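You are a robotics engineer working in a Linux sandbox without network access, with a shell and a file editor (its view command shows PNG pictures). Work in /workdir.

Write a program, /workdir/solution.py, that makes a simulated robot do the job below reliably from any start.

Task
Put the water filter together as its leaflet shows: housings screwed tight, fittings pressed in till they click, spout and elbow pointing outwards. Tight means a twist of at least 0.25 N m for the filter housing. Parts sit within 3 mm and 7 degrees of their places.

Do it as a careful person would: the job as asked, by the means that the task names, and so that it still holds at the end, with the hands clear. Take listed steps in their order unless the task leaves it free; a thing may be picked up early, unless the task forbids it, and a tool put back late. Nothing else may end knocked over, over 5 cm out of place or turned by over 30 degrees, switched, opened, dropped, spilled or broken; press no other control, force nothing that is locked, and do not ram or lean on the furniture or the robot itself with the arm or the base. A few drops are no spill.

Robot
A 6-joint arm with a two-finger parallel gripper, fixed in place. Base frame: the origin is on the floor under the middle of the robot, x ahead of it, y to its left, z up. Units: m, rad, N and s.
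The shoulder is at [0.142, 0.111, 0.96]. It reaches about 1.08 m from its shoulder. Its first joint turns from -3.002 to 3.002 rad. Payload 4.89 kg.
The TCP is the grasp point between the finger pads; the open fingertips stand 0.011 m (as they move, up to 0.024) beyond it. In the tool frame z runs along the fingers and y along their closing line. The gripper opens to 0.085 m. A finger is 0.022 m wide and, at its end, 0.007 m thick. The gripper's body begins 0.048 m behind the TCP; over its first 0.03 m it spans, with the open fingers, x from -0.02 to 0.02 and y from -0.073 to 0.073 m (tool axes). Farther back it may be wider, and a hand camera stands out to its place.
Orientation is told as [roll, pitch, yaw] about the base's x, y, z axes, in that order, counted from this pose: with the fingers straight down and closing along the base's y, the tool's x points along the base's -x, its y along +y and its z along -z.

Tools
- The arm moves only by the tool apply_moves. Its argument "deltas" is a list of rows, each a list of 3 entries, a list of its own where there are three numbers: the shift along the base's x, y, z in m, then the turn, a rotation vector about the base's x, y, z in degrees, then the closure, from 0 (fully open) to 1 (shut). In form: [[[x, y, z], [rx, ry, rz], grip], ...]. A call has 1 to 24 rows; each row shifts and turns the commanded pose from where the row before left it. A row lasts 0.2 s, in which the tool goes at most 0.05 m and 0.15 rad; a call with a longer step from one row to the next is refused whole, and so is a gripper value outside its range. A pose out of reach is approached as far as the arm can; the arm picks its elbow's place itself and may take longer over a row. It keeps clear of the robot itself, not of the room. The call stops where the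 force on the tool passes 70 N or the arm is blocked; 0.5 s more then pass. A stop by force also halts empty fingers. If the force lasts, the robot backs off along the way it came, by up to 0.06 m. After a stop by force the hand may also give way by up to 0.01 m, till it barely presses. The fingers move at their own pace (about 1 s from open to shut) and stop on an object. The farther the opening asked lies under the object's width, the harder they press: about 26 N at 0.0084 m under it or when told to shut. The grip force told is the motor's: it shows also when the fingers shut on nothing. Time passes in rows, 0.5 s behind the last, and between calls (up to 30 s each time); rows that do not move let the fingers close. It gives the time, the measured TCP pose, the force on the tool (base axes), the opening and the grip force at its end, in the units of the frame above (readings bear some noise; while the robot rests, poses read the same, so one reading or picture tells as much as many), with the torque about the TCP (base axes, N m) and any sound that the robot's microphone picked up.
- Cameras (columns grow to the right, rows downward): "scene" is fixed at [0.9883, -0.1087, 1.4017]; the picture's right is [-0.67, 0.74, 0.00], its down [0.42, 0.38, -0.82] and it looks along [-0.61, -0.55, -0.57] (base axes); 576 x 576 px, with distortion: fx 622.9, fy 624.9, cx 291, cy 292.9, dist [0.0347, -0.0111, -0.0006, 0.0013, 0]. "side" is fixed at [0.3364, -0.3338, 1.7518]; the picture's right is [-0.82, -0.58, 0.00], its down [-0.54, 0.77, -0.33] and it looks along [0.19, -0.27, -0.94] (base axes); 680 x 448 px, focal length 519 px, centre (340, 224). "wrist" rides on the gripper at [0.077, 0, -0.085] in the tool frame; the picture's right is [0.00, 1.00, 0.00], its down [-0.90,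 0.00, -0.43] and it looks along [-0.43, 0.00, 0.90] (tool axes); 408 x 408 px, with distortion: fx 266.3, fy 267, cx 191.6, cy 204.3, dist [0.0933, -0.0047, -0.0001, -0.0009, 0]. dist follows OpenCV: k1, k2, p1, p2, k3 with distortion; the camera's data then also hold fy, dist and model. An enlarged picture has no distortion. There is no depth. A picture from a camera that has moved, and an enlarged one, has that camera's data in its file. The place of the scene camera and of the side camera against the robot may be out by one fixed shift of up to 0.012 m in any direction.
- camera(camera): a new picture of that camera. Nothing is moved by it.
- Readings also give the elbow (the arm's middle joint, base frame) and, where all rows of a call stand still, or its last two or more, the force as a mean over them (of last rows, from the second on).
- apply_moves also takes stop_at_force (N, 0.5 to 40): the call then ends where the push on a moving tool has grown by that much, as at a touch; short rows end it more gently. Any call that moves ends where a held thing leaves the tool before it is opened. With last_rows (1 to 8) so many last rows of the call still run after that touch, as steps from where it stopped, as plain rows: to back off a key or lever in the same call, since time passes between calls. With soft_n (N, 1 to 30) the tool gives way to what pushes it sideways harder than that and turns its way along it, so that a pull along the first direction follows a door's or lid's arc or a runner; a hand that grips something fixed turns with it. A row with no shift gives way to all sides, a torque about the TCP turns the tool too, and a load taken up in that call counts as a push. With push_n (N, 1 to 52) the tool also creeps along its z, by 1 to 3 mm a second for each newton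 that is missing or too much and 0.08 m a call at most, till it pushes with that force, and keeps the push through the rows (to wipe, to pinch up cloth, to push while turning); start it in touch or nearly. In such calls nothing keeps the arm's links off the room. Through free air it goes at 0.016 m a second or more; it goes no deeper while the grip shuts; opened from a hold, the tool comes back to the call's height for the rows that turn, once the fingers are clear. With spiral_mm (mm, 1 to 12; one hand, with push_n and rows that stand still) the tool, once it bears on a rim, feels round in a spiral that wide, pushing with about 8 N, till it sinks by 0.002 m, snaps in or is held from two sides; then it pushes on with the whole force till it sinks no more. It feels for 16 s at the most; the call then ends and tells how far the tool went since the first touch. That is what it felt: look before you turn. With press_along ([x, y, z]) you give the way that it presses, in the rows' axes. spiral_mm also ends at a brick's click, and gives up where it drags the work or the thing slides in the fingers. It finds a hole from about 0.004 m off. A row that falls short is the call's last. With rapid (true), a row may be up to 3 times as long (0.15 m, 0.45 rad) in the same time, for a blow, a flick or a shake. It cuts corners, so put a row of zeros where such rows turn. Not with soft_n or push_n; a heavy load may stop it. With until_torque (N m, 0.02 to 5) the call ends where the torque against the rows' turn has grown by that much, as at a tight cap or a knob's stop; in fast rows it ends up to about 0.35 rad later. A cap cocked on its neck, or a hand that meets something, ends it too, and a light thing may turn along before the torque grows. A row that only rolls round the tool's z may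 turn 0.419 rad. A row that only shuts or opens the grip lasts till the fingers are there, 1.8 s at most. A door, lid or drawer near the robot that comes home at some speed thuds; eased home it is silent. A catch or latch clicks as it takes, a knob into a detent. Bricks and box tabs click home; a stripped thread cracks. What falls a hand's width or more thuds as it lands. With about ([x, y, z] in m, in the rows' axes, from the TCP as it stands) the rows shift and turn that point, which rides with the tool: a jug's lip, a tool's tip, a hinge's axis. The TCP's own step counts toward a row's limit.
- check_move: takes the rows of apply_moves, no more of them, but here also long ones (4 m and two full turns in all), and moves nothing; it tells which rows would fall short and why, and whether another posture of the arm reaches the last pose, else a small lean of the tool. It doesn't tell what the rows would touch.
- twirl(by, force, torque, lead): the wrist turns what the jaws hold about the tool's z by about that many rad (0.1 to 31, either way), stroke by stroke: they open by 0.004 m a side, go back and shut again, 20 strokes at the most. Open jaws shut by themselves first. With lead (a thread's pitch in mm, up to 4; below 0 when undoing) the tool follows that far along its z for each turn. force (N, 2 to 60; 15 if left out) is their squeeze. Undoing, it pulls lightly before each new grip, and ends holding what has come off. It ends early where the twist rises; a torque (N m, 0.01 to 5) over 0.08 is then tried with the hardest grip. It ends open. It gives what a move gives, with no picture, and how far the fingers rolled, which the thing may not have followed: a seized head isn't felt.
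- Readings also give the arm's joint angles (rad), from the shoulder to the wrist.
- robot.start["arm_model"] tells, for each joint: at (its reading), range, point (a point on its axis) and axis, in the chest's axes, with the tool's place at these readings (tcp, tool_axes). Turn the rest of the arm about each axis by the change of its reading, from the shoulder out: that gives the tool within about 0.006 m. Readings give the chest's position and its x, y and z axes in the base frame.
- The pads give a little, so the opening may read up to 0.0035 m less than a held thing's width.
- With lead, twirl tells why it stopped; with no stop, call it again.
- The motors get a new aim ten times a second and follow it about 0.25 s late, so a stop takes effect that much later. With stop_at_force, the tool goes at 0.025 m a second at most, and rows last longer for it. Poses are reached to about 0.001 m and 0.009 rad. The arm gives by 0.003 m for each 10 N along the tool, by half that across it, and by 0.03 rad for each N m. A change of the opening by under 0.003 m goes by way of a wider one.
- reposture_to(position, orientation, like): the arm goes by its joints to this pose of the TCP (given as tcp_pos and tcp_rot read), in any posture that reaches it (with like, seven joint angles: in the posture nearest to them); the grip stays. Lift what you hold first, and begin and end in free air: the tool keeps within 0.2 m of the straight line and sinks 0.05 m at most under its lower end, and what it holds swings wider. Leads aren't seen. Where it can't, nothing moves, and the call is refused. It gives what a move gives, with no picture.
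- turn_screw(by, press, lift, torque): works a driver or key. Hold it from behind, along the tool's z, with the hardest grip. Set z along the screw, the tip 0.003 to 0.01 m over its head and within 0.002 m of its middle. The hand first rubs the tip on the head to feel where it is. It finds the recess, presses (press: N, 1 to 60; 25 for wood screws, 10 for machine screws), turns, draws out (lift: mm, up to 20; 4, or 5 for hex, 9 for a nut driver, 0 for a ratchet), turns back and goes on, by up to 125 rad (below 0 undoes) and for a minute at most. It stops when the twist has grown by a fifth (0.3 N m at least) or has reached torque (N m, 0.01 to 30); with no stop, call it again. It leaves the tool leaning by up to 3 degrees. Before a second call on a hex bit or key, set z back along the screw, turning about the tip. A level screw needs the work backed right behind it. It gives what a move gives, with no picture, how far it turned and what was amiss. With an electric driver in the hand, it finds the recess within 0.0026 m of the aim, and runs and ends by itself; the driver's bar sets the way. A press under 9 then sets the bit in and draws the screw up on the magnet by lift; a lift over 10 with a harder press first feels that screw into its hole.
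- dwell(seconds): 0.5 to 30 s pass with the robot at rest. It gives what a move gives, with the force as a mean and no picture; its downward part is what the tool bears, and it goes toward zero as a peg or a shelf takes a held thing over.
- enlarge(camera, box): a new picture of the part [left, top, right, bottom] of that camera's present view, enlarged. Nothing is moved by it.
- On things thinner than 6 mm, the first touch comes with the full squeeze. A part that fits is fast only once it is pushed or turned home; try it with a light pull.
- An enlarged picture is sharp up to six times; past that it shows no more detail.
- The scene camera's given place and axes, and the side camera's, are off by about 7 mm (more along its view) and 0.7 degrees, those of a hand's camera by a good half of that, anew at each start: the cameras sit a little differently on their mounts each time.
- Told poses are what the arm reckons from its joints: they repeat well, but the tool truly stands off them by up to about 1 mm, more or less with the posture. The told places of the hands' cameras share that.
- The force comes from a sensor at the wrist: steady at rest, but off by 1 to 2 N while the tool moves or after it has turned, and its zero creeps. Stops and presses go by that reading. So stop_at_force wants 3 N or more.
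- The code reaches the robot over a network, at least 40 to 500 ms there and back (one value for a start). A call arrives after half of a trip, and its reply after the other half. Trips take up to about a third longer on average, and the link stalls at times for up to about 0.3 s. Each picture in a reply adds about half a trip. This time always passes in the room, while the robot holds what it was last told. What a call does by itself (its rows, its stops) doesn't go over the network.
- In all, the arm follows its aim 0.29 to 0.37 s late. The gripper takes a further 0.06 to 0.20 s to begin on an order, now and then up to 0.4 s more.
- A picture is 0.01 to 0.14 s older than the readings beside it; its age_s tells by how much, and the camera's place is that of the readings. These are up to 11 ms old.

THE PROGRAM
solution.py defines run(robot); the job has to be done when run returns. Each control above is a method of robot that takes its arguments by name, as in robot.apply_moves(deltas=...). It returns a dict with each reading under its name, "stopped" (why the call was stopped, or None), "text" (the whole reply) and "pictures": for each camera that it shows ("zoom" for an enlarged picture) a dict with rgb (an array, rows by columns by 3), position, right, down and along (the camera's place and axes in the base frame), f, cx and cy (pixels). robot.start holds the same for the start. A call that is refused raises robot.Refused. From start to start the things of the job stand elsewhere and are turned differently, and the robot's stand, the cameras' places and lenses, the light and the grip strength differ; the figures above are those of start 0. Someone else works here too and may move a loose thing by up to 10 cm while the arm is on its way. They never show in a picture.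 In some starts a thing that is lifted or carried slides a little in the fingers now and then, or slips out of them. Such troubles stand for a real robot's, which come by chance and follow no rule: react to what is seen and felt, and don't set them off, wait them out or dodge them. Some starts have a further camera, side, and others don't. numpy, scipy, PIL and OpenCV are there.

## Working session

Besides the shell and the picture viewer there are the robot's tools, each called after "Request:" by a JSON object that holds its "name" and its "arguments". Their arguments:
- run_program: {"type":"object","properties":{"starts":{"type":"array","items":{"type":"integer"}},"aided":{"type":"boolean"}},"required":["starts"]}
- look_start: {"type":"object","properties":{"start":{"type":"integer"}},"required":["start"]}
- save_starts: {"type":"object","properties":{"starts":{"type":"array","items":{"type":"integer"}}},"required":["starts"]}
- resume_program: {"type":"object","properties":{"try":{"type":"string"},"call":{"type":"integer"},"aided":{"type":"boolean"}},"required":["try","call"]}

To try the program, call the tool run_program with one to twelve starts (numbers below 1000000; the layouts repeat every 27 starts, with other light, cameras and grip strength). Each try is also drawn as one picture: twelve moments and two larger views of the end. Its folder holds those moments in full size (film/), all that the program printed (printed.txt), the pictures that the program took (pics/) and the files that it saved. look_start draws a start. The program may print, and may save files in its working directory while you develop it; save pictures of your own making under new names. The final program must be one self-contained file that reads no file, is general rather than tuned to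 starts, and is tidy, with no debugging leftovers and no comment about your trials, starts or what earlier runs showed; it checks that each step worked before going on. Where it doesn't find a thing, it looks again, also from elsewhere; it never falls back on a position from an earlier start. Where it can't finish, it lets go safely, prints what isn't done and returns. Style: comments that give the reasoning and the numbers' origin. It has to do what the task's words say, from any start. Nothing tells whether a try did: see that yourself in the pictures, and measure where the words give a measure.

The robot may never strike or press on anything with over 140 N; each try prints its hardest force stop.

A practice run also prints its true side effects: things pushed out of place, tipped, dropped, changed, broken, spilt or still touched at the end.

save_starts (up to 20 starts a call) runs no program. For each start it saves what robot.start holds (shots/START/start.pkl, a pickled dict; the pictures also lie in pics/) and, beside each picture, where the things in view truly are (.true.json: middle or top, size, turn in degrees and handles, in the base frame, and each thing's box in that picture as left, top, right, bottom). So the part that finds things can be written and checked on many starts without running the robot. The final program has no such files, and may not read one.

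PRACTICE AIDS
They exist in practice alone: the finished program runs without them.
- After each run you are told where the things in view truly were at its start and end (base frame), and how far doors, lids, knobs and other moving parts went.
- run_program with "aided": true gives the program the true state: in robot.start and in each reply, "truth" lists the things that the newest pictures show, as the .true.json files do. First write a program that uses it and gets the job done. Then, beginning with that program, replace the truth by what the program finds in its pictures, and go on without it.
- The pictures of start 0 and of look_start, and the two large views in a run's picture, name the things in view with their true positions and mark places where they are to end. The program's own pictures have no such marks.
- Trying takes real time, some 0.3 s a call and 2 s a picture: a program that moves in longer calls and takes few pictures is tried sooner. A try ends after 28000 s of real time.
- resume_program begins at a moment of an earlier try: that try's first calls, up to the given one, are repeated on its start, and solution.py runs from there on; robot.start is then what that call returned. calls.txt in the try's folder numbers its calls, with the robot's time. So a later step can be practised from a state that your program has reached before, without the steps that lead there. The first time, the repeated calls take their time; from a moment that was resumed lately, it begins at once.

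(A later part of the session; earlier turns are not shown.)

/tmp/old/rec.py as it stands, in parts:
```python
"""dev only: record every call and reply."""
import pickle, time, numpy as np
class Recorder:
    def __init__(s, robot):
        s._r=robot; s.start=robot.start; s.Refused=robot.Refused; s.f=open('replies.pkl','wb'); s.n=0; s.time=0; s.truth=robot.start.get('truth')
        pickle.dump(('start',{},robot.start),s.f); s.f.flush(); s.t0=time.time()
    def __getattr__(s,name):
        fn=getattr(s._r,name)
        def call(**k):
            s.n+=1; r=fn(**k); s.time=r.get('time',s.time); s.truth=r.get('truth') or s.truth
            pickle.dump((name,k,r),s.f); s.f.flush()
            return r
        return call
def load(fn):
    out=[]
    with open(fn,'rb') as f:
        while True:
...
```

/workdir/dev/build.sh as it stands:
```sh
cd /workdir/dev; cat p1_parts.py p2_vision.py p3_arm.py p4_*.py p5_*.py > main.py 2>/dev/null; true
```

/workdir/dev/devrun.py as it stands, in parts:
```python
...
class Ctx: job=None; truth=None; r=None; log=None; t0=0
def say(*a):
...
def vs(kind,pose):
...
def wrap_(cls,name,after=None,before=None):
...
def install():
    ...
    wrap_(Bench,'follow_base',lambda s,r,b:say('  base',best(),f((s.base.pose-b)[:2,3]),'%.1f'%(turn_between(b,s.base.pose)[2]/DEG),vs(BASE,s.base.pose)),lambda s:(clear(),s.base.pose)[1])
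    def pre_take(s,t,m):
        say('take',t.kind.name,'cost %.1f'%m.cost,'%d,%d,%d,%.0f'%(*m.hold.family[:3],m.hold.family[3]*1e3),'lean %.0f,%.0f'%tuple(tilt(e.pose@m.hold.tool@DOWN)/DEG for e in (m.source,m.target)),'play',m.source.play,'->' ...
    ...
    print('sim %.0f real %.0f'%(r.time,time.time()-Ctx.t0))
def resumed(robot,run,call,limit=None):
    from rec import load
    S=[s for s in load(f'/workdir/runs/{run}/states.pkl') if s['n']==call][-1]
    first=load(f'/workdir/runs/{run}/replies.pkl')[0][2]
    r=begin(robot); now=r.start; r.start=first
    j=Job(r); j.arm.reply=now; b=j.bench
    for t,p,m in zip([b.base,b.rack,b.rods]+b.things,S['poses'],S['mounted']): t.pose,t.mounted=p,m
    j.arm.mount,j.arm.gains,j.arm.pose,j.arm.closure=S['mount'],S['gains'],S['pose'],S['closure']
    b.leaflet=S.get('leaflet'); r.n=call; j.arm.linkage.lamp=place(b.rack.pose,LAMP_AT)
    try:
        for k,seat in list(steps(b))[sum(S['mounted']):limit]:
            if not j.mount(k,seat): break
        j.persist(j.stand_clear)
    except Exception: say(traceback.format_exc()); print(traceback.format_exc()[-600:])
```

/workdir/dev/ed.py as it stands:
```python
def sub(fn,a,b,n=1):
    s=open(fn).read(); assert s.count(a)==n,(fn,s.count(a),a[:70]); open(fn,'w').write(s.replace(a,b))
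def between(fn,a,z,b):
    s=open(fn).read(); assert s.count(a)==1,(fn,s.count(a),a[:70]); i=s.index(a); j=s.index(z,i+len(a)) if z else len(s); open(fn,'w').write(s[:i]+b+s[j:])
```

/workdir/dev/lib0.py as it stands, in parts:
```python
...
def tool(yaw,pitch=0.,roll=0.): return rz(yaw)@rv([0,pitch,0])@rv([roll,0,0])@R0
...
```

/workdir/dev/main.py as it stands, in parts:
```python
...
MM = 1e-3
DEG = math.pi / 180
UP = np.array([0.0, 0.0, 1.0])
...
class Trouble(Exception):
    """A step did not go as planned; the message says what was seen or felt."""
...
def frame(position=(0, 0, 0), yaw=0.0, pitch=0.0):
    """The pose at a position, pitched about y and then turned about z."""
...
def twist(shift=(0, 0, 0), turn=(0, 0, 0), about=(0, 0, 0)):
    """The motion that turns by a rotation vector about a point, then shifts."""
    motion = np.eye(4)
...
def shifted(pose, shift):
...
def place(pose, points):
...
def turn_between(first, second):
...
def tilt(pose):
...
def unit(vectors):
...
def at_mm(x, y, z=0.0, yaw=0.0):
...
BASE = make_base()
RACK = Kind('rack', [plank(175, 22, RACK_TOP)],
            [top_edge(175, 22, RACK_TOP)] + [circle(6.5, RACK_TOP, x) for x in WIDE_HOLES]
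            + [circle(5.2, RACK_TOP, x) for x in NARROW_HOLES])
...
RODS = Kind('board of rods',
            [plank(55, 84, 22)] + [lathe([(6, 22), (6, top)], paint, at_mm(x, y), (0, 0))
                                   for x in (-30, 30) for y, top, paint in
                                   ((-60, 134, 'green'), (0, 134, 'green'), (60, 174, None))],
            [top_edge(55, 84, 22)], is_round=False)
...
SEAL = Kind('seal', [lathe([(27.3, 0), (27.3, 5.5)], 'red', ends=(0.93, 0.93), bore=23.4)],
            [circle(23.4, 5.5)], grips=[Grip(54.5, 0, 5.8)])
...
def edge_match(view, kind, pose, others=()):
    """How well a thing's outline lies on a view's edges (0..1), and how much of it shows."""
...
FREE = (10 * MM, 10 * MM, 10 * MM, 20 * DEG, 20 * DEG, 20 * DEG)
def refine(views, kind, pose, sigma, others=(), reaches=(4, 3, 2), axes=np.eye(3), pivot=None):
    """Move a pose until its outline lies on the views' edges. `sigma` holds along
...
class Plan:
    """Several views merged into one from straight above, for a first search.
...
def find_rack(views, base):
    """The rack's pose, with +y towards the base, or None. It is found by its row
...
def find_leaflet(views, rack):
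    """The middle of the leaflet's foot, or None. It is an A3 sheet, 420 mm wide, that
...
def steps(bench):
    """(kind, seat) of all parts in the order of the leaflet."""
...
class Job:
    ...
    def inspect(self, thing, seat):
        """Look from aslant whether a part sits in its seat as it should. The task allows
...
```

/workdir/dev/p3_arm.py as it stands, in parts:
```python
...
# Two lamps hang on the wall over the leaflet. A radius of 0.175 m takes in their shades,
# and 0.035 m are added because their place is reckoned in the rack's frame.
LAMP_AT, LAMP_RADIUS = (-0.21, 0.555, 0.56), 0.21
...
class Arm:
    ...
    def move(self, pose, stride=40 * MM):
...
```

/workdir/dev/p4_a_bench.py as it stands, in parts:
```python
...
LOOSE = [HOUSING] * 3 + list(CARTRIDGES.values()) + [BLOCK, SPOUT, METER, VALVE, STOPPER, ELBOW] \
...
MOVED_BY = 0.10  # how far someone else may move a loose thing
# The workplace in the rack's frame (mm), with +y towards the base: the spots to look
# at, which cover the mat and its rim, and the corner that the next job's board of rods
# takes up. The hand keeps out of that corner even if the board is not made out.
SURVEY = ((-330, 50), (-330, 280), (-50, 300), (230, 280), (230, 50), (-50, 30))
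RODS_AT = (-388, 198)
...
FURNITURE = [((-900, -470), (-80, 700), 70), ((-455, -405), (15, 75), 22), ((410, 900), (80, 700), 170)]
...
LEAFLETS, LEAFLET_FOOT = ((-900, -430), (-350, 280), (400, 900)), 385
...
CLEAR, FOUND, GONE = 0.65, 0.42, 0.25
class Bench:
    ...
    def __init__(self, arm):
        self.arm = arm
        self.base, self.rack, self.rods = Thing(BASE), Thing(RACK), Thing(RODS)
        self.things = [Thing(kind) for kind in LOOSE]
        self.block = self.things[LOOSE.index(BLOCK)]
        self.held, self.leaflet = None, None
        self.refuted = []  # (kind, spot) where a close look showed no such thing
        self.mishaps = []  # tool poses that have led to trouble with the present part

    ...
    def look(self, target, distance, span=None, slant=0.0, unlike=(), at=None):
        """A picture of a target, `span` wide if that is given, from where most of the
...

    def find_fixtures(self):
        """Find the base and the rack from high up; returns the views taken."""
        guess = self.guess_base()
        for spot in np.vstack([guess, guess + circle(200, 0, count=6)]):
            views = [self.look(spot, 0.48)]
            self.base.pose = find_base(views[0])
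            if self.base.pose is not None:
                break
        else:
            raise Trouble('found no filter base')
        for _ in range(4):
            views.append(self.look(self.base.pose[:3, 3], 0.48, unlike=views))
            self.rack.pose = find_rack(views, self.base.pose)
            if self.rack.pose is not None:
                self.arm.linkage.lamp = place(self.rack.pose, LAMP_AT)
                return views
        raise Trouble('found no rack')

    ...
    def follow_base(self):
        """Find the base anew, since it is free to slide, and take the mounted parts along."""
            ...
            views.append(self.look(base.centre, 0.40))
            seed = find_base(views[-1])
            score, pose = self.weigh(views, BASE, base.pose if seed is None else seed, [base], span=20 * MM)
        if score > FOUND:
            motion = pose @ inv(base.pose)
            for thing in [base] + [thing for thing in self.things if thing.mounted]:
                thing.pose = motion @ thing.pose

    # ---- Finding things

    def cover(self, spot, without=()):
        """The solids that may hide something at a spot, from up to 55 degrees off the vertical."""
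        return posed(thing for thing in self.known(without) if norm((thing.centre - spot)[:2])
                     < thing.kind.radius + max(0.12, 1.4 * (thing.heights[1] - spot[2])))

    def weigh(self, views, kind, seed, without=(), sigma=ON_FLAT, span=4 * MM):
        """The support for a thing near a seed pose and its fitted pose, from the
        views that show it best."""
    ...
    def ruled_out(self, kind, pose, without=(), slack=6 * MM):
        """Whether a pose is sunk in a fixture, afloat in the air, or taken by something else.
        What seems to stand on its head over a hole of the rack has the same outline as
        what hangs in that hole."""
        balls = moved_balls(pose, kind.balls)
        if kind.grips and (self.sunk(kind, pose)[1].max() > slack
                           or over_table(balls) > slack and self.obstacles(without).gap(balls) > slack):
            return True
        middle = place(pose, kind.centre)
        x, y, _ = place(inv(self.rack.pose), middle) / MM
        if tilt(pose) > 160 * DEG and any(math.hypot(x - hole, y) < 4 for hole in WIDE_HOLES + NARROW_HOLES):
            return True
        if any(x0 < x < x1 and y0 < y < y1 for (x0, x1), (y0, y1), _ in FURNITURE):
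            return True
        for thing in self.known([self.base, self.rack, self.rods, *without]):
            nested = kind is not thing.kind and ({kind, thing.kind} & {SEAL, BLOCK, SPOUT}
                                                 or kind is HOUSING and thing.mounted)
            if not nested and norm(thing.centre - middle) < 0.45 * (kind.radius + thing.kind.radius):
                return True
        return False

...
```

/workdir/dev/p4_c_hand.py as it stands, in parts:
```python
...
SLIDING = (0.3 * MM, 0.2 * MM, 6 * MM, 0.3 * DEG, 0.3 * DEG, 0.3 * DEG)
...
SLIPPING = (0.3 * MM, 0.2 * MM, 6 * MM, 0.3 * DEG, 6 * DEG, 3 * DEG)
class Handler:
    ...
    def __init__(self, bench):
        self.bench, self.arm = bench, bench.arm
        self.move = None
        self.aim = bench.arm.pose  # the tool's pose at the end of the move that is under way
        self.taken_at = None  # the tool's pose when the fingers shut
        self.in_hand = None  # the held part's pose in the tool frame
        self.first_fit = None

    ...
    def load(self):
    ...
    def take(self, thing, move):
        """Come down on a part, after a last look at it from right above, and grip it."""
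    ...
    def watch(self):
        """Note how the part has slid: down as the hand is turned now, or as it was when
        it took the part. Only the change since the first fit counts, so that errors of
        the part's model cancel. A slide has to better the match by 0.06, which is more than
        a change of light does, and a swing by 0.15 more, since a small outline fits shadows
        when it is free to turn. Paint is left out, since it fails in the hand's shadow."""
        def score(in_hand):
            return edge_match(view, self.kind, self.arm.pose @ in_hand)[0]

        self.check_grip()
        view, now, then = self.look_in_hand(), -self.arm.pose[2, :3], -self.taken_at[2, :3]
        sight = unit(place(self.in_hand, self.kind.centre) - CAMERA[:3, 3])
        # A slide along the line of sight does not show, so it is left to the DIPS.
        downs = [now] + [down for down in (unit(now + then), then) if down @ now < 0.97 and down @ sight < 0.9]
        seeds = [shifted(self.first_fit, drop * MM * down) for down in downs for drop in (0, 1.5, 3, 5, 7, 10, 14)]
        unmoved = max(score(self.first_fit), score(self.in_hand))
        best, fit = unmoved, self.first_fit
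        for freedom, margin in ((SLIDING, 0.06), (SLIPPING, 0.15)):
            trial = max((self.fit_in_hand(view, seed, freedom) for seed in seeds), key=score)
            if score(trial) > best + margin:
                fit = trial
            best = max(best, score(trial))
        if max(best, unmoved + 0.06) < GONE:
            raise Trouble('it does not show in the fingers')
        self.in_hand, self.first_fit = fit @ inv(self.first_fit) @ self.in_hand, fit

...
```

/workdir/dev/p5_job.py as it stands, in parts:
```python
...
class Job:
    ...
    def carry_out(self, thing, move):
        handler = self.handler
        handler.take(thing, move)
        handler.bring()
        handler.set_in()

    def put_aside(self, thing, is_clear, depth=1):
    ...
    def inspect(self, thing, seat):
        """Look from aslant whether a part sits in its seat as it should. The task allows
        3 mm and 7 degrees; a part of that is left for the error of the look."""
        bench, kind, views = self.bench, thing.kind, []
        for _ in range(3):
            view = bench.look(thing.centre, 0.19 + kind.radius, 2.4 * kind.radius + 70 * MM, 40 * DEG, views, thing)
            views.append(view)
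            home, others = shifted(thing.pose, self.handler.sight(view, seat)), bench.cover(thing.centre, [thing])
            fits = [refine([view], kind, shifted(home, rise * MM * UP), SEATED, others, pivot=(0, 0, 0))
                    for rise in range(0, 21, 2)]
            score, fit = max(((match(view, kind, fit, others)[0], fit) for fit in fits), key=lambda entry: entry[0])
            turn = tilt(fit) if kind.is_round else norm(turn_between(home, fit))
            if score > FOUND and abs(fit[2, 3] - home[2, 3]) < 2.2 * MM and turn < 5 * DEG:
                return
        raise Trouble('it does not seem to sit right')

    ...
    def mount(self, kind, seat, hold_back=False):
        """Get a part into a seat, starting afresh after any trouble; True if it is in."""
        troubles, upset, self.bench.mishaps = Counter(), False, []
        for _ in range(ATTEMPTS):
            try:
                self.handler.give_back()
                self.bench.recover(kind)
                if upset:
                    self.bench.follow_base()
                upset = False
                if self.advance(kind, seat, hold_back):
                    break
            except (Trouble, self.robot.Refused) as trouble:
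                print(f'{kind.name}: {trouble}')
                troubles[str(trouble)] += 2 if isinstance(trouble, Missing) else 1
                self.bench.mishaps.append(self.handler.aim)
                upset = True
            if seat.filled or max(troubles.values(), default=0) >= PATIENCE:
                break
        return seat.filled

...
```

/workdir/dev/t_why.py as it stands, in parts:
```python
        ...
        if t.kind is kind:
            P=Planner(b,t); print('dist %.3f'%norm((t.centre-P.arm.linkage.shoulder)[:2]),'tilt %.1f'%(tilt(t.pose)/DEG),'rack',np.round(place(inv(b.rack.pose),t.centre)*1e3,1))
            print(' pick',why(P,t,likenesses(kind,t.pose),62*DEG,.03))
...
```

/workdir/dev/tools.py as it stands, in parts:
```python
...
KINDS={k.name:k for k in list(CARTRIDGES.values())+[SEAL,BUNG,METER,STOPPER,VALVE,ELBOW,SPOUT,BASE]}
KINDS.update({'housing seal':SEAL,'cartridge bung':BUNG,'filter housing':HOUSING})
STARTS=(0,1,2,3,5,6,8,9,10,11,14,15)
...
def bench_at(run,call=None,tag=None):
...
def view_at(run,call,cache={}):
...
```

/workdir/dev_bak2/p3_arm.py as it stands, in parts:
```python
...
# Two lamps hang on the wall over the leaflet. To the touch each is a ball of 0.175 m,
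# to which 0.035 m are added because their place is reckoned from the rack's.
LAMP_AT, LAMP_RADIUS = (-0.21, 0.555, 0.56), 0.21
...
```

```bash
cd /workdir/dev; grep -n "rack\b\|rack\." p4_*.py p5_job.py p3_arm.py devrun.py t_plan.py t_drop.py tools.py | grep -v "^.*#" | cut -c1-170; sed -n '240,384p' p4_b_plan.py; grep -n "SEATED\|^FREE\|^PROPPED\|^ON_FLAT\|^ABOUT" p2_vision.py; grep -n "tipped" p1_parts.py
```

```text
p4_a_bench.py:33:        self.base, self.rack, self.rods = Thing(BASE), Thing(RACK), Thing(RODS)
p4_a_bench.py:41:        return [thing for thing in [self.base, self.rack, self.rods] + self.things
p4_a_bench.py:74:        sheets = [(self.rack.pose @ at_mm(0, LEAFLET_FOOT), xs) for xs in LEAFLETS]
p4_a_bench.py:78:        return [(self.rack.pose, *box) for box in FURNITURE] + [
p4_a_bench.py:86:        if self.rack.pose is not None:
p4_a_bench.py:171:        """Find the base and the rack from high up; returns the views taken."""
p4_a_bench.py:182:            self.rack.pose = find_rack(views, self.base.pose)
p4_a_bench.py:183:            if self.rack.pose is not None:
p4_a_bench.py:184:                self.arm.linkage.lamp = place(self.rack.pose, LAMP_AT)
p4_a_bench.py:186:        raise Trouble('found no rack')
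p4_a_bench.py:191:            views.append(self.look(place(self.rack.pose, (*spot * MM, 0)), distance, unlike=views[-1:]))
p4_a_bench.py:203:        fits = [self.weigh(views, RACK, self.rack.pose @ at_mm(x, 0), [self.rack], span=25 * MM)
p4_a_bench.py:205:        self.rack.pose = max(fits, key=lambda entry: entry[0])[1]
p4_a_bench.py:206:        arm.linkage.lamp = place(self.rack.pose, LAMP_AT)
p4_a_bench.py:212:        corner = self.rack.pose @ at_mm(*RODS_AT)
p4_a_bench.py:221:        self.leaflet = find_leaflet(views, self.rack.pose)
p4_a_bench.py:336:        return Plan(views, self.rack.pose @ at_mm(-60, 170) @ at_mm(*shift), 0.50, 0.28)
p4_a_bench.py:340:        What seems to stand on its head over a hole of the rack has the same outline as
p4_a_bench.py:347:        x, y, _ = place(inv(self.rack.pose), middle) / MM
p4_a_bench.py:352:        for thing in self.known([self.base, self.rack, self.rods, *without]):
p4_b_plan.py:250:        in the rack's frame."""
p4_b_plan.py:253:            there = place(self.bench.rack.pose, spot)
p4_b_plan.py:267:        """Seats where the part can stand upright for a while. The rack has holes for the
p4_b_plan.py:271:            return [Seat(bench.rack, frame(spot)) for spot in self.free_spots()]
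p4_b_plan.py:273:        seats = [Seat(bench.rack, at_mm(x, 0, RACK_TOP - sink), sink, 6, yaws=INWARDS if kind is SPOUT else ANY_WAY)
p4_b_plan.py:277:        obstacles = bench.obstacles([self.thing, bench.rack, bench.block])
p4_b_plan.py:282:        return [Seat(self.bench.rack, frame(spot, yaw * DEG) @ rest, yaws=AIMED)
p4_b_plan.py:347:            now, then = place(inv(self.bench.rack.pose), [self.thing.centre, self.thing.centre + shift])[:, 1]
p4_b_plan.py:365:        shifts = [far * way for way in circle(1, 0, count=24) @ self.bench.rack.pose[:3, :3].T
p4_c_hand.py:238:        fixture = block if block.pose is not None and norm((block.pose - pose)[:2, 3]) < 10 * MM else bench.rack
p3_arm.py:240:    """Moves the robot and keeps track of the tool's pose.
devrun.py:16:    j=Ctx.job; b=j.bench; h=j.handler; al=[b.base,b.rack,b.rods]+b.things
devrun.py:45:    wrap_(Bench,'explore',lambda s,r,b:[say('mount',f(s.arm.mount[:3,3]),'leaflet',s.leaflet is not None and f((inv(s.rack.pose)@s.leaflet)[:2,3]))]+[say('IN
devrun.py:81:    for t,p,m in zip([b.base,b.rack,b.rods]+b.things,S['poses'],S['mounted']): t.pose,t.mounted=p,m
devrun.py:83:    b.leaflet=S.get('leaflet'); r.n=call; j.arm.linkage.lamp=place(b.rack.pose,LAMP_AT)
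t_plan.py:8:    for t,p in zip([b.base,b.rack,b.rods]+b.things,SC[n][1]): t.pose=p
t_plan.py:9:    b.arm.linkage.lamp=place(b.rack.pose,LAMP_AT)
t_drop.py:24:        if os.environ.get('WIDE'): a=place(b.rack.pose,(rng.uniform(.2,.5),rng.uniform(-.07,.25),0))
t_drop.py:25:        x,y,_=place(inv(b.rack.pose),a)
t_drop.py:35:                if gap(q)<0 or place(inv(b.rack.pose),place(q,kind.centre))[1]<-.075: break
t_drop.py:50:            rng=np.random.default_rng(sd); n=STARTS[sd%len(STARTS)]; b,t,seat=scene(n,name,rng); info='%s sd%d L%d rack%s d%.2f h%.2f tilt%.0f'%(name,sd,n,np
tools.py:51:    b=Bench(Arm(R())); b.surveyed=True; al=[b.base,b.rack,b.rods]+b.things
tools.py:53:    b.arm.linkage.lamp=place(b.rack.pose,LAMP_AT)
        higher a part is carried, the farther it bounces if it slips."""
        linkage, hand = self.arm.linkage, hand_balls(move.hold.grip.width)[::3]
        ends = [linkage.joints(end.pose @ move.hold.tool) for end in (move.source, move.target)]
        balls = np.vstack([balls for angles in np.linspace(*ends, 9)
                           for balls in self.arm.body(linkage.pose(angles), angles, hand)])
        out, over = self.obstacles.outside(balls)
        return 10 * np.where(out < balls[:, 3] + 15 * MM, balls[:, 3] - over, 0).max()

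    def free_spots(self):
        """Three roomy spots on the mat, within easy reach and away from the bench's edge,
        in the rack's frame."""
        ranked = []
        for spot in lattice(range(-250, 251, 20), range(50, 331, 20), (0,)):
            there = place(self.bench.rack.pose, spot)
            room = self.obstacles.gap(np.array([[*there, self.kind.radius + 10 * MM]]))
            reach = norm((there - self.arm.linkage.shoulder)[:2])
            if room > -5 * MM:
                way, edge = norm((there - self.thing.centre)[:2]), max(0.0, FRONT_EDGE + 0.22 - spot[1])
                ranked.append((0.7 * way + 2 * edge - 10 * room + 3 * max(0.0, reach - 0.7, 0.5 - reach), *spot))
        spots = []
        for _, *spot in sorted(ranked):
            if len(spots) < 3 and all(norm(np.subtract(spot, other)) > 120 * MM for other in spots):
                spots.append(spot)
        return spots

    @cached_property
    def perches(self):
        """Seats where the part can stand upright for a while. The rack has holes for the
        parts with a stem, and the spout has its block."""
        bench, kind = self.bench, self.kind
        if not kind.stem:
            return [Seat(bench.rack, frame(spot)) for spot in self.free_spots()]
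        sink = kind.stem / MM
        seats = [Seat(bench.rack, at_mm(x, 0, RACK_TOP - sink), sink, 6, yaws=INWARDS if kind is SPOUT else ANY_WAY)
                 for x in (WIDE_HOLES if kind is BUNG else NARROW_HOLES)]
        if kind is SPOUT and bench.block.pose is not None:
            seats.append(Seat(bench.block, at_mm(0, 0, BLOCK_TOP - sink), sink, 6))
        obstacles = bench.obstacles([self.thing, bench.rack, bench.block])
        return [seat for seat in seats if obstacles.gap(np.array([[*seat.pose[:3, 3], 30 * MM]])) > 0]

    def beds(self, rests):
        """Seats on the mat for the part in any of these rests, turned eight ways."""
        return [Seat(self.bench.rack, frame(spot, yaw * DEG) @ rest, yaws=AIMED)
                for spot in self.free_spots() for rest in rests for yaw in range(0, 360, 45)]

    def options(self, seats, source=None):
        """The Transfers to these seats, best first. The spout's own block holds it best."""
        return sorted(filter(None, (self.transfer(seat, source) for seat in seats)),
                      key=lambda move: (move.seat.fixture.kind is not BLOCK, move.cost + self.climb(move)))

    def upright_way(self, seat, source=None):
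        """(cost, first Transfer) of the part's way to its seat: straight there if that
        is easy, else by way of a stand for a new grip."""
        direct = self.transfer(seat, source)
        best = (direct.cost, direct) if direct else (math.inf, None)
        if best[0] > EASY:
            # The turn in which a part is easiest to stand there may not suit the next grip.
            turned = [] if self.kind.is_round else [turn for perch in self.perches for turn in perch.turns()]
            for seats in (self.perches, turned):
                for detour in self.options(seats, source):
                    onward = self.transfer(seat, detour.target.pose)
                    if onward:
                        return min(best, (detour.cost + onward.cost, detour), key=lambda way: way[0])
        return best

    def towards(self, seat):
        """The next Transfer on the part's way to its seat, or None. A part that cannot
        be stood up from where it lies is first laid out in the open. One that stands on
        its head is let go at 112 degrees: it falls back only from beyond 124."""
        move = self.upright_way(seat)[1]
        if move:
            return move
        ways = []
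        for detour in self.options(self.beds(self.kind.lying)):
            cost, onward = self.upright_way(seat, detour.target.pose)
            if onward:
                ways.append((detour.cost + self.climb(detour) + cost + self.climb(onward), detour))
            if cost < EASY or len(ways) == 12:
                break
        if ways:
            return min(ways, key=lambda way: way[0])[1]
        if tilt(self.thing.pose) > 150 * DEG:
            return next(iter(self.options(self.beds([self.kind.resting(112, 0)]))), None)
        return None

    def asides(self):
        """Transfers that get the part out of the way, best first. The spout may stay in
        its hole, with its bow turned elsewhere."""
        seats, pose = [], self.thing.pose
        for seat in self.perches:
            if norm((seat.pose - pose)[:2, 3]) > 10 * MM:
                seats.append(seat)
            elif self.kind is SPOUT:
                seats += [turn for turn in seat.turns() if norm(turn_between(turn.pose, pose)) > 30 * DEG]
        return self.options(seats) or self.options(self.beds(self.kind.rests))

    def shove(self):
        """(tool pose, shift) to push a low, lying part with the shut fingertips to where it has
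        more room or is easier to reach, or at least along its wall, which turns it, but not
        towards the bench's edge. None if there is no such way."""
        def room(shift):
            return self.obstacles.gap(moved_balls(shifted(pose, shift), self.kind.balls))

        def outlying(shift):
            return max(0.3, norm((self.thing.centre + shift - self.bench.base.centre)[:2]))

        def is_safe(shift):
            now, then = place(inv(self.bench.rack.pose), [self.thing.centre, self.thing.centre + shift])[:, 1]
            return then > min(now, FRONT_EDGE + 40 * MM) - 1 * MM and outlying(shift) < outlying(0) + 10 * MM

        def drawback(shift):
            reach = max(0.8, norm((self.thing.centre + shift - self.arm.linkage.shoulder)[:2]))
            undoes = unit(shift) @ unit(self.thing.pushed) < -0.5
            return 0.1 * norm(shift) + outlying(shift) + reach - room(shift) + 0.05 * undoes

        def behind(tool, ahead):
            while itself.gap(moved_balls(tool, hand)) < SIDE_GAP:
                tool = shifted(tool, -2 * MM * ahead)
            return tool

        pose, (low, high), hand, itself = self.thing.pose, self.thing.heights, hand_balls(0), Obstacles()
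        if high - low > 60 * MM or self.kind.stem and stands(pose):
            return None
        itself.add_thing(self.thing)
        least = min(room(np.zeros(3)), 3 * MM) - 1 * MM
        shifts = [far * way for way in circle(1, 0, count=24) @ self.bench.rack.pose[:3, :3].T
                  for far in (20, 35, 80, 150)
                  if is_safe(far * way) and all(room(part * way) > least for part in range(5, far + 1, 5))]
        for shift in sorted(shifts, key=drawback):
            # A pushed part soon swerves, so a long way is gone in strokes, with a look between.
            ahead, ways = unit(shift), []
            stroke = (min(norm(shift), 35 * MM) + 4 * MM) * ahead
            for yaw, pitch, aside in itertools.product(range(0, 360, 45), (0, 25, -25, 45, -45), (0, 8, -8)):
                spot = self.thing.centre + aside * MM * np.cross(UP, ahead)
                tool = frame(spot, heading(ahead) + yaw * DEG, pitch * DEG) @ DOWN @ frame(-fingertip(0) * UP)
                # The tips stay under the part's middle, so that they do not ride up on it.
                lowest = TABLE + over_table(moved_balls(tool, hand))
                tool = behind(shifted(tool, (0.7 * low + 0.3 * high - lowest) * UP), ahead)
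                cost = sum(self.strain(shifted(tool, part * stroke), hand, high - low + 12 * MM)
                           for part in (0, 0.5, 1))
                ways.append((cost + 0.1 * abs(aside), len(ways), tool))
            cost, _, tool = min(ways)
            if cost < math.inf:
                return tool, stroke
        return None
286:ON_FLAT = (10 * MM, 10 * MM, FIXED, FIXED, FIXED, 20 * DEG)
287:ABOUT_FLAT = (10 * MM, 10 * MM, 1 * MM, FIXED, FIXED, 20 * DEG)
288:PROPPED = (10 * MM, 10 * MM, 3 * MM, 10 * DEG, 10 * DEG, 20 * DEG)
290:SEATED = (0.2 * MM, 0.2 * MM, 5 * MM, 1 * DEG, 1 * DEG, 10 * DEG)
291:FREE = (10 * MM, 10 * MM, 10 * MM, 20 * DEG, 20 * DEG, 20 * DEG)
185:    def tipped(self):
```

```bash
cd /workdir/runs; for d in 03[3-7]_start*; do awk -v d=$d '/ take /{t=$4; n=0} / press /{n++; if(t=="seal" && n==2) print d, prev} / press /{prev=$0}' $d/log.txt; done | sed 's/  */ /g'; grep -h " take seal" 03[3-7]_start*/log.txt | wc -l; grep -c "does not seem to sit" 03[3-7]_start*/log.txt | grep -v ":0"
```

```text
036_start87 127 216 press 4 left [0.1 -0.1 17.2] F [0.4 -0.5 -0.1] []
037_start94 123 210 press 4 left [-0.1 0.1 17.6] F [0.0 0.2 -0.1] []
037_start94 227 409 press 4 left [-0.1 -0.3 16.7] F [0.1 -0.2 0.5] []
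133
037_start94/log.txt:4
```

```bash
cd /workdir/dev; grep -n "^def swung" -A8 p*.py; grep -n "^def twist" -A10 p1_parts.py; grep -n "def fit_in_hand" -B1 -A6 p4_c_hand.py | head -3; grep -n "^def refine" -A34 p2_vision.py; sed -n 40,60p tools.py; sed -n 1,12p t_plan.py
```

```text
p1_parts.py:74:def swung(pose, pivot, point, shift):
p1_parts.py-75-    """The pose turned about a pivot so that a point moves by a small shift, as far as it can."""
p1_parts.py-76-    lever = place(pose, point) - place(pose, pivot)
p1_parts.py-77-    return twist(turn=np.cross(lever, shift) / (lever @ lever), about=place(pose, pivot)) @ pose
p1_parts.py-78-
p1_parts.py-79-
p1_parts.py-80-def heading(vector):
p1_parts.py-81-    return math.atan2(vector[1], vector[0])
p1_parts.py-82-
52:def twist(shift=(0, 0, 0), turn=(0, 0, 0), about=(0, 0, 0)):
53-    """The motion that turns by a rotation vector about a point, then shifts."""
54-    motion = np.eye(4)
55-    motion[:3, :3] = Rotation.from_rotvec(turn).as_matrix()
56-    motion[:3, 3] = np.add(shift, about) - motion[:3, :3] @ about
57-    return motion
58-
59-
60-def shifted(pose, shift):
61-    moved = pose.copy()
62-    moved[:3, 3] += shift
66-
67:    def fit_in_hand(self, view, in_hand, sigma, others=()):
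68-        """The held part's pose in the tool frame, fitted to a view."""
294:def refine(views, kind, pose, sigma, others=(), reaches=(4, 3, 2), axes=np.eye(3), pivot=None):
295-    """Move a pose until its outline lies on the views' edges. `sigma` holds along
296-    `axes`, and turns are about the point `pivot` of the thing."""
297-    so_far = np.zeros(6)
298-    for reach in reaches:
299-        about = place(pose, kind.centre if pivot is None else pivot)
300-        parts = [edge_equations(view, kind, pose, others, reach) for view in views]
301-        points, gradient, offsets, weights = (np.concatenate(part) for part in zip(*parts))
302-        rows = np.hstack([gradient @ axes, np.cross(points - about, gradient) @ axes])
303-        change = solve(rows, offsets, weights, sigma, so_far, reach)
304-        so_far += change
305-        pose = twist(axes @ change[:3], axes @ change[3:], about) @ pose
306-    return pose
307-
308-
309-def slide(view, kind, pose, span, others=(), level=True):
310-    """Try the outline at all shifts up to `span` in the picture. Returns the best
311-    score and the pose moved there, on its level or else square to the view."""
312-    points, normals, share = outline(view, kind, pose, others)
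313-    if len(points) < 10 or share < 0.2:
314-        return 0.0, pose
315-    every = max(1, len(points) // 90)
316-    pixels, direction = view.project(points[::every]), doubled(normals[::every])
317-    centre = place(pose, kind.centre)
318-    far = int(min(60, span * view.scale(centre))) + 1
319-    lines = cv2.copyMakeBorder(view.lines, far, far, far, far, cv2.BORDER_CONSTANT)
320-    scores = sum(lines[y:y + 2 * far + 1, x:x + 2 * far + 1] @ way.astype(np.float32)
321-                 for (x, y), way in zip(pixels.round().astype(int), direction)) / len(pixels)
322-    row, column = np.unravel_index(np.argmax(scores), scores.shape)
323-    shift = np.array([column - far, row - far])
324-    if level:
325-        move = view.on_level(view.project(centre) + shift, centre[2]) - centre
326-    else:
327-        move = view.axes[:, :2] @ shift / view.scale(centre)
328-    return scores[row, column], shifted(pose, move)
def calibrated(n):
    mount,g,base=pickle.load(open('/workdir/dev/cal010.pkl','rb'))[n]
    V=views_of(f'010_start{n}',mount,g)
    T=load(f'/workdir/runs/010_start{n}/replies.pkl')[0][2]['truth']
    return V,base,T
def zooms(V,c):
    return [v for v in V if v.f>400 and norm(v.project(np.array(c))-v.size/2)<60]
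def bench_at(run,call=None,tag=None):
    S=[s for s in load(f'/workdir/runs/{run}/states.pkl') if (call is None or s['n']<=call) and (tag is None or s['tag']==tag)][-1]
    with open(f'/workdir/runs/{run}/replies.pkl','rb') as f: first=pickle.load(f)[2]
    class R: start=first
    b=Bench(Arm(R())); b.surveyed=True; al=[b.base,b.rack,b.rods]+b.things
    for t,p,m in zip(al,S['poses'],S['mounted']): t.pose,t.mounted=p,m
    b.arm.linkage.lamp=place(b.rack.pose,LAMP_AT)
    b.leaflet=S.get('leaflet')
    if S['held'] is not None: b.held=al[S['held']]
    b.arm.mount,b.arm.gains,b.arm.pose=S['mount'],S['gains'],S['pose']; b.arm.reply=dict(first,opening=S['opening']); b.S=S
    return b
def view_at(run,call,cache={}):
    if run not in cache: cache[run]=(load(f'/workdir/runs/{run}/replies.pkl'),load(f'/workdir/runs/{run}/states.pkl'))
    L,SS=cache[run]; S=[s for s in SS if s['n']==call and s['tag']=='picture'][0]
"""kinematic dry run of the planner on stored scenes"""
from t_search import *
import os; DEBUG=os.environ.get('D')
SC=pickle.load(open('/workdir/dev/scenes.pkl','rb')); STARTS=sorted(SC)
def bench_of(n):
    class R: start=SC[n][0]
    b=Bench(Arm(R()))
    for t,p in zip([b.base,b.rack,b.rods]+b.things,SC[n][1]): t.pose=p
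    b.arm.linkage.lamp=place(b.rack.pose,LAMP_AT)
    return b
if __name__=='__main__':
  for n in map(int,sys.argv[1:]):
```

```bash
cd /workdir/dev; python3 - <<'E'
from ed import *
fn='p4_a_bench.py'
sub(fn,'''# The workplace in the rack's frame (mm), with +y towards the base: the spots to look
# at, which cover the mat and its rim, and the corner that the next job's board of rods
# takes up. The hand keeps out of that corner even if the board is not made out.''','''# The workplace's frame is the rack's first pose, with +y towards the base. In it (mm): the
# spots to look at, which cover the mat and its rim, and the corner that the next job's board
# of rods takes up. The hand keeps out of that corner even if the board is not made out.''')
sub(fn,"        self.held, self.leaflet = None, None\n","        self.held, self.workplace, self.leaflet = None, None, None\n")
sub(fn,"sheets = [(self.rack.pose @ at_mm(0, LEAFLET_FOOT), xs)","sheets = [(self.workplace @ at_mm(0, LEAFLET_FOOT), xs)")
sub(fn,"return [(self.rack.pose, *box) for box in FURNITURE]","return [(self.workplace, *box) for box in FURNITURE]")
sub(fn,'''        if self.rack.pose is not None:
            for pose, (x0''','''        if self.workplace is not None:
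            for pose, (x0''')
sub(fn,'''    def find_fixtures(self):''','''    def lay_out(self, rack):
        """Take the rack's pose as the workplace's frame."""
        self.rack.pose = self.workplace = rack
        self.arm.linkage.lamp = place(rack, LAMP_AT)

    def find_fixtures(self):''')
sub(fn,'''            self.rack.pose = find_rack(views, self.base.pose)
            if self.rack.pose is not None:
                self.arm.linkage.lamp = place(self.rack.pose, LAMP_AT)
''','''            rack = find_rack(views, self.base.pose)
            if rack is not None:
                self.lay_out(rack)
''')
sub(fn,"self.look(place(self.rack.pose, (*spot * MM, 0))","self.look(place(self.workplace, (*spot * MM, 0))")
sub(fn,'''        self.rack.pose = max(fits, key=lambda entry: entry[0])[1]
        arm.linkage.lamp = place(self.rack.pose, LAMP_AT)
''','''        self.lay_out(max(fits, key=lambda entry: entry[0])[1])
''')
sub(fn,"corner = self.rack.pose @ at_mm(*RODS_AT)","corner = self.workplace @ at_mm(*RODS_AT)")
sub(fn,"find_leaflet(views, self.rack.pose)","find_leaflet(views, self.workplace)")
sub(fn,"Plan(views, self.rack.pose @ at_mm(-60, 170)","Plan(views, self.workplace @ at_mm(-60, 170)")
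sub(fn,'''        if any(x0 < x < x1 and y0''','''        x, y, _ = place(inv(self.workplace), middle) / MM
        if any(x0 < x < x1 and y0''')
sub(fn,'''    # ---- Finding things
''','''    def follow_rack(self):
        """Find the rack anew, since a closing finger can drag it along. True if an end of it
        has moved by over 2.5 mm; less than that is made up for by the look at a seat."""
        rack, views = self.rack, []
        for _ in range(2):
            views.append(self.look(rack.centre, 0.33, 0.42, 12 * DEG, views))
        score, pose = self.weigh(views, RACK, rack.pose, [rack], span=25 * MM)
        moved = score > FOUND and max(map(norm, place(pose, RACK.points) - place(rack.pose, RACK.points))) > 2.5 * MM
        if moved:
            rack.pose = pose
        return moved

    # ---- Finding things
''')
fn='p4_b_plan.py'
sub(fn,"place(inv(self.bench.rack.pose), [self.thing.centre","place(inv(self.bench.workplace), [self.thing.centre")
sub(fn,"@ self.bench.rack.pose[:3, :3].T","@ self.bench.workplace[:3, :3].T")
sub('p3_arm.py',"reckoned in the rack's frame","reckoned from the rack")
fn='p5_job.py'
sub(fn,'''        handler = self.handler
        handler.take(thing, move)
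''','''        handler = self.handler
        if move.seat.fixture is self.bench.rack and move.seat.depth and self.bench.follow_rack():
            raise Trouble('the rack has moved')
        handler.take(thing, move)
''')
sub(fn,'''                    self.bench.follow_base()
                upset = False''','''                    self.bench.follow_base()
                    self.bench.follow_rack()
                upset = False''')
sub(fn,'''        raise Trouble('it does not seem to sit right')''','''        if not thing.mounted:  # it may hang aslant over its seat, and has to be taken as it is
            seeds = [shifted(home, rise * MM * UP) @ frame(yaw=yaw * DEG, pitch=15 * DEG)
                     for rise in (3, 12) for yaw in range(0, 360, 60)]
            fits = [bench.weigh(views, kind, seed, [thing], FREE) for seed in [home, *seeds]]
            thing.pose = max(fits, key=lambda entry: entry[0])[1]
        raise Trouble('it does not seem to sit right')''')
fn='p4_c_hand.py'
sub(fn,'''        seeds = [shifted(self.first_fit, drop * MM * down) for down in downs for drop in (0, 1.5, 3, 5, 7, 10, 14)]
''','''        slides = [shifted(self.first_fit, drop * MM * down) for down in downs for drop in (0, 1.5, 3, 5, 7, 10, 14)]
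        pivot = place(self.first_fit, self.move.hold.middle)
        swings = [twist(turn=(0, turn * DEG, 0), about=pivot) @ self.first_fit for turn in (-30, -20, -10, 10, 20, 30)]
''')
sub(fn,"for freedom, margin in ((SLIDING, 0.06), (SLIPPING, 0.15)):","for seeds, freedom, margin in ((slides, SLIDING, 0.06), (slides + swings, SLIPPING, 0.15)):")
sub('tools.py',"    b.arm.linkage.lamp=place(b.rack.pose,LAMP_AT)\n","    b.lay_out(b.rack.pose)\n")
sub('t_plan.py',"    b.arm.linkage.lamp=place(b.rack.pose,LAMP_AT)\n","    b.lay_out(b.rack.pose)\n")
sub('devrun.py',"j.arm.linkage.lamp=place(b.rack.pose,LAMP_AT)","b.lay_out(b.rack.pose)")
sub('devrun.py',"    def pre_take(","    wrap_(Bench,'follow_rack',lambda s,r,b:say('  rack',r,best(),f((s.rack.pose-b)[:2,3]),'%.1f'%(turn_between(b,s.rack.pose)[2]/DEG)),lambda s:(clear(),s.rack.pose)[1])\n    def pre_take(")
E
sh build.sh; cat > x.py <<'E'
from tools import *
kinds=[BASE,RACK,RODS]+LOOSE
run='037_start94'; L=load(f'/workdir/runs/{run}/replies.pkl')
for n in (125,131):
    v=view_at(run,n); S=v.S; k=SEAL; tool=S['pose']
    closing=tool[:3,1]; level=unit(np.cross(closing,UP)); axes=np.column_stack([level,closing,np.cross(level,closing)])
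    fit=lambda ih,sg:inv(tool)@refine([v],k,tool@ih,sg,(),(8,5,3,2),axes,S['middle']); score=lambda ih:edge_match(v,k,tool@ih)[0]
    ff=S['first_fit']; print('unmoved',score(ff))
    for t in (-30,-20,-10,0,10,20,30):
        f=fit(twist(turn=(0,t*DEG,0),about=place(ff,S['middle']))@ff,SLIPPING); print(n,t,'%.2f'%score(f),'tilt %.1f'%(tilt(tool@f)/DEG),(place(tool@f,k.centre)*1e3).round(1))
    print([(t['centre'],t['tilt']) for t in L[n][2]['truth'] if t['name']=='housing seal'])
b=bench_at(run,143); V=[view_at(run,n) for n in (138,140,143)]; thing=min((t for t in b.things if t.kind is SEAL),key=lambda t:norm(t.centre-(.578,.393,.78))); home=thing.pose
seeds=[shifted(home, rise * MM * UP) @ frame(yaw=yaw * DEG, pitch=15 * DEG) for rise in (3, 12) for yaw in range(0, 360, 60)]
for s in [home]+seeds:
    sc,p=b.weigh(V,SEAL,s,[thing],FREE); print('%.2f'%sc,'%.0f'%(tilt(p)/DEG),(place(p,SEAL.centre)*1e3).round(1))
print([(t['centre'],t['tilt']) for t in L[143][2]['truth'] if t['name']=='housing seal'])
E
OMP_NUM_THREADS=1 python3 x.py
```

```text
unmoved 0.6839790158553585
125 -30 0.28 tilt 28.3 [579.  395.  809.2]
125 -20 0.35 tilt 17.6 [579.  395.  809.2]
125 -10 0.42 tilt 8.7 [578.9 394.9 808.2]
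125 0 0.87 tilt 1.1 [578.9 394.9 808.4]
125 10 0.44 tilt 10.1 [578.9 394.9 809.5]
125 20 0.34 tilt 20.0 [578.9 394.9 809.5]
125 30 0.22 tilt 29.0 [578.8 394.9 808.5]
[([0.584, 0.482, 0.771], 0), ([0.58, 0.395, 0.809], 1), ([0.587, 0.57, 0.771], 0)]
unmoved 0.23372105263018012
131 -30 0.26 tilt 30.7 [580.4 395.5 807.8]
131 -20 0.26 tilt 19.9 [580.4 395.5 808. ]
131 -10 0.25 tilt 6.7 [580.4 395.6 808.4]
131 0 0.24 tilt 0.3 [580.4 395.4 807.9]
131 10 0.41 tilt 11.2 [580.3 395.5 807.7]
131 20 0.80 tilt 17.4 [580.2 395.5 808.3]
131 30 0.38 tilt 30.7 [580.3 395.5 806.9]
[([0.584, 0.482, 0.771], 0), ([0.58, 0.395, 0.809], 18), ([0.587, 0.57, 0.771], 0)]
0.38 13 [576.  396.6 768.1]
0.36 17 [576.8 395.  772.3]
0.36 18 [578.  393.8 773.6]
0.41 14 [578.  393.9 773.6]
0.44 11 [576.8 395.3 773. ]
0.41 16 [576.9 395.2 772.3]
0.46 18 [577.2 394.9 774.3]
0.34 16 [578.5 393.5 781.8]
0.33 14 [579.9 395.3 783.3]
0.45 11 [578.9 393.2 782.4]
0.62 13 [578.6 393.5 782.9]
0.56 15 [579.1 393.5 782.1]
0.37 13 [579.5 393.4 783. ]
[([0.584, 0.482, 0.771], 0), ([0.579, 0.393, 0.784], 18), ([0.587, 0.57, 0.771], 0)]
```

```bash
cd /workdir/dev; python3 - <<'E'
from ed import *
sub('p4_c_hand.py',"for turn in (-30, -20, -10, 10, 20, 30)]","for turn in range(-28, 29, 8)]")
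sub('p5_job.py','''                     for rise in (3, 12) for yaw in range(0, 360, 60)]
            fits = [bench.weigh(views, kind, seed, [thing], FREE) for seed in [home, *seeds]]
''','''                     for rise in (3, 9, 15) for yaw in range(0, 360, 45)]
            seeds = [bench.weigh(views, kind, seed, [thing], FREE)[1] for seed in [home, *seeds]]
            fits = [bench.weigh(views, kind, seed, [thing], FREE, 0) for seed in seeds]
''')
sub('devrun.py',"def resumed(robot,run,call,limit=None):","def resumed(robot,run,call,limit=None,tweak=None):")
sub('devrun.py',"    try:\n        for k,seat in list(steps(b))","    try:\n        if tweak: tweak(j)\n        for k,seat in list(steps(b))")
E
sh build.sh; cat > ../solution.py <<'E'
import sys; sys.path.insert(0,'/workdir/dev')
import devrun
from main import *
def tweak(j):
    seat=list(steps(j.bench))[2][1]; thing=min((t for t in j.bench.things if t.kind is SEAL),key=lambda t:norm(t.centre-seat.pose[:3,3]))
    try: j.inspect(thing,seat)
    except Trouble as e: devrun.say('after inspect',devrun.vs(SEAL,thing.pose))
def run(robot):
    devrun.resumed(robot,'037_start94',138,3,tweak)
E
head -3 ../runs/037_start94/calls.txt; sed -n 137,140p ../runs/037_start94/calls.txt | cut -c1-120
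```

```text
1 3.0 s apply_moves
2 3.2 s enlarge
3 3.4 s enlarge
137 231.9 s apply_moves
138 232.0 s enlarge
139 238.1 s apply_moves
140 238.1 s enlarge
```

Request:
{"name": "resume_program", "arguments": {"try": "037_start94", "call": 138, "aided": true}}

```text
start 94: the program ran to its end; ended at 298 s after 36 calls; force stops 0; side effects: none; picture: runs/038_start94/film.png
truly, at the start (base frame, m): filter base middle [0.557, 0.483, 0.771], turned -92.0 degrees; housing seal middle [0.515, 0.772, 0.743], turned -126.0 degrees; sediment cartridge middle [0.485, 0.655, 0.789], turned -91.0 degrees; cartridge bung middle [0.337, 0.343, 0.749], turned 167.0 degrees; housing seal middle [0.615, 0.769, 0.743], turned -149.0 degrees; carbon cartridge middle [0.62, 0.693, 0.789], turned -90.0 degrees; cartridge bung middle [0.436, 0.27, 0.749], turned 125.0 degrees; housing seal middle [0.72, 0.414, 0.743], turned 146.0 degrees; mineral cartridge middle [0.406, 0.749, 0.789], turned 171.0 degrees; cartridge bung middle [0.466, 0.77, 0.749], turned 165.0 degrees; filter housing middle [0.359, 0.267, 0.809], turned -36.0 degrees; filter housing middle [0.537, 0.263, 0.809], turned -166.0 degrees; filter housing middle [0.632, 0.265, 0.809], turned 65.0 degrees; inlet elbow middle [0.34, 0.485, 0.749], turned 126.0 degrees; pressure meter middle [0.447, 0.399, 0.76], turned 96.0 degrees; flush stopper middle [0.656, 0.366, 0.756], turned -98.0 degrees
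truly, at the end (base frame, m): filter base middle [0.557, 0.483, 0.771], turned -92.0 degrees; housing seal middle [0.584, 0.482, 0.771], turned -143.0 degrees; sediment cartridge middle [0.485, 0.655, 0.789], turned -91.0 degrees; cartridge bung middle [0.337, 0.343, 0.749], turned 167.0 degrees; housing seal middle [0.581, 0.394, 0.771], turned 168.0 degrees; carbon cartridge middle [0.62, 0.693, 0.789], turned -90.0 degrees; cartridge bung middle [0.436, 0.27, 0.749], turned 125.0 degrees; housing seal middle [0.587, 0.57, 0.771], turned 160.0 degrees; mineral cartridge middle [0.406, 0.749, 0.789], turned 171.0 degrees; cartridge bung middle [0.466, 0.77, 0.749], turned 165.0 degrees; filter housing middle [0.359, 0.267, 0.809], turned -36.0 degrees; filter housing middle [0.537, 0.263, 0.809], turned -166.0 degrees; filter housing middle [0.632, 0.265, 0.809], turned 65.0 degrees; inlet elbow middle [0.34, 0.485, 0.749], turned 126.0 degrees; pressure meter middle [0.447, 0.399, 0.76], turned 96.0 degrees; flush stopper middle [0.656, 0.366, 0.756], turned -98.0 degrees
```

```bash
cd /workdir/runs; cat 038_start94/log.txt | sed 's/  */ /g' | cut -c1-170; cat > ../solution.py <<'E'
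import sys; sys.path.insert(0,'/workdir/dev')
import devrun
def run(robot):
    devrun.resumed(robot,'037_start87',571)
E
python3 - <<'E'
import sys; sys.path.insert(0,'/workdir/dev')
from rec import load
print([(s['n'],s['tag'],sum(s['mounted'])) for s in load('/workdir/runs/037_start87/states.pkl') if s['tag'] in('begin','mounted')][-8:])
E
```

```text
 140 234 sight [0.1 0.4]
 142 241 sight [-0.2 -0.2]
 145 250 sight [-0.5 -0.1]
 145 250 TROUBLE in inspect it does not seem to sit right
 145 250 after inspect err[-0.5 0.4 0.3] tilt 17/18
 150 260 study seal True best 0.91 moved[0.3 -0.1 -0.1]err[-0.3 0.3 0.1] tilt 18/18
 150 260 take seal cost 2.4 0,0,0,0 lean 18,0 play 0.006 -> ('filter base', '[88.0 27.0 28.0]')
 158 274 hover [-0.9 0.1] open 54.7/54.5 settle [-0.0 0.1 -0.0] [-0.0 0.3 1.3] score 0.92 err[-1.2 0.5 -0.9] tilt 18/18
 161 279 watch best 0.88 slid [0.0 0.0 0.0] [0.0 -0.0 -0.0] open 54.7 err[-0.5 0.3 -0.3] tilt 0/1
 162 279 sight [-0.2 0.2]
 164 285 press 4 left [0.0 0.0 0.7] F [-0.3 -0.8 0.2] []
 168 292 sight [-0.4 0.3]
 168 292 inspect ok best 0.81 err[-1.2 0.0 -0.2] tilt 0/0
 168 292 MOUNT seal True real 38
[(548, 'begin', 14), (571, 'mounted', 15), (571, 'begin', 15), (902, 'mounted', 15), (902, 'begin', 15), (933, 'mounted', 16), (933, 'begin', 16), (1265, 'mounted', 16)]
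```

Request:
{"name": "resume_program", "arguments": {"try": "037_start87", "call": 571, "aided": true}}

```text
start 87: the program ran to its end; ended at 1403 s after 99 calls; force stops 0; side effects: none; picture: runs/039_start87/film.png
truly, at the start (base frame, m): filter base middle [0.486, -0.603, 0.771], turned -179.0 degrees; housing seal middle [0.491, -0.751, 0.743], turned -113.0 degrees; sediment cartridge middle [0.526, -0.497, 0.789], turned -94.0 degrees; cartridge bung middle [0.502, -0.383, 0.749], turned 31.0 degrees; housing seal middle [0.398, -0.743, 0.743], turned 140.0 degrees; carbon cartridge middle [0.772, -0.776, 0.789], turned -39.0 degrees; cartridge bung middle [0.627, -0.438, 0.761], turned -102.0 degrees; housing seal middle [0.258, -0.77, 0.743], turned -60.0 degrees; mineral cartridge middle [0.752, -0.517, 0.789], turned 120.0 degrees; cartridge bung middle [0.361, -0.407, 0.749], turned -77.0 degrees; filter housing middle [0.28, -0.558, 0.809], turned 179.0 degrees; filter housing middle [0.218, -0.65, 0.809], turned 163.0 degrees; filter housing middle [0.173, -0.466, 0.809], turned -160.0 degrees; inlet elbow middle [0.688, -0.479, 0.749], turned 124.0 degrees; pressure meter middle [0.303, -0.684, 0.76], turned -33.0 degrees; flush stopper middle [0.297, -0.504, 0.756], turned -169.0 degrees
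truly, at the end (base frame, m): filter base middle [0.485, -0.603, 0.771], turned -179.0 degrees; housing seal middle [0.574, -0.628, 0.771], turned -113.0 degrees; sediment cartridge middle [0.574, -0.629, 0.837], turned -97.0 degrees; cartridge bung middle [0.574, -0.63, 0.886], turned 45.0 degrees; housing seal middle [0.398, -0.631, 0.771], turned 141.0 degrees; carbon cartridge middle [0.486, -0.63, 0.837], turned -54.0 degrees; cartridge bung middle [0.398, -0.632, 0.886], turned -120.0 degrees; housing seal middle [0.485, -0.63, 0.771], turned 1.0 degrees; mineral cartridge middle [0.398, -0.631, 0.837], turned 92.0 degrees; cartridge bung middle [0.486, -0.63, 0.886], turned -41.0 degrees; filter housing middle [0.574, -0.629, 0.844], turned 157.0 degrees; filter housing middle [0.486, -0.63, 0.844], turned 173.0 degrees; filter housing middle [0.398, -0.631, 0.844], turned 51.0 degrees; inlet elbow middle [0.603, -0.561, 0.79], turned -178.0 degrees; pressure meter middle [0.54, -0.562, 0.789], turned -107.0 degrees; flush stopper middle [0.485, -0.563, 0.785], turned -149.0 degrees
inlet elbow: the rack has moved
```

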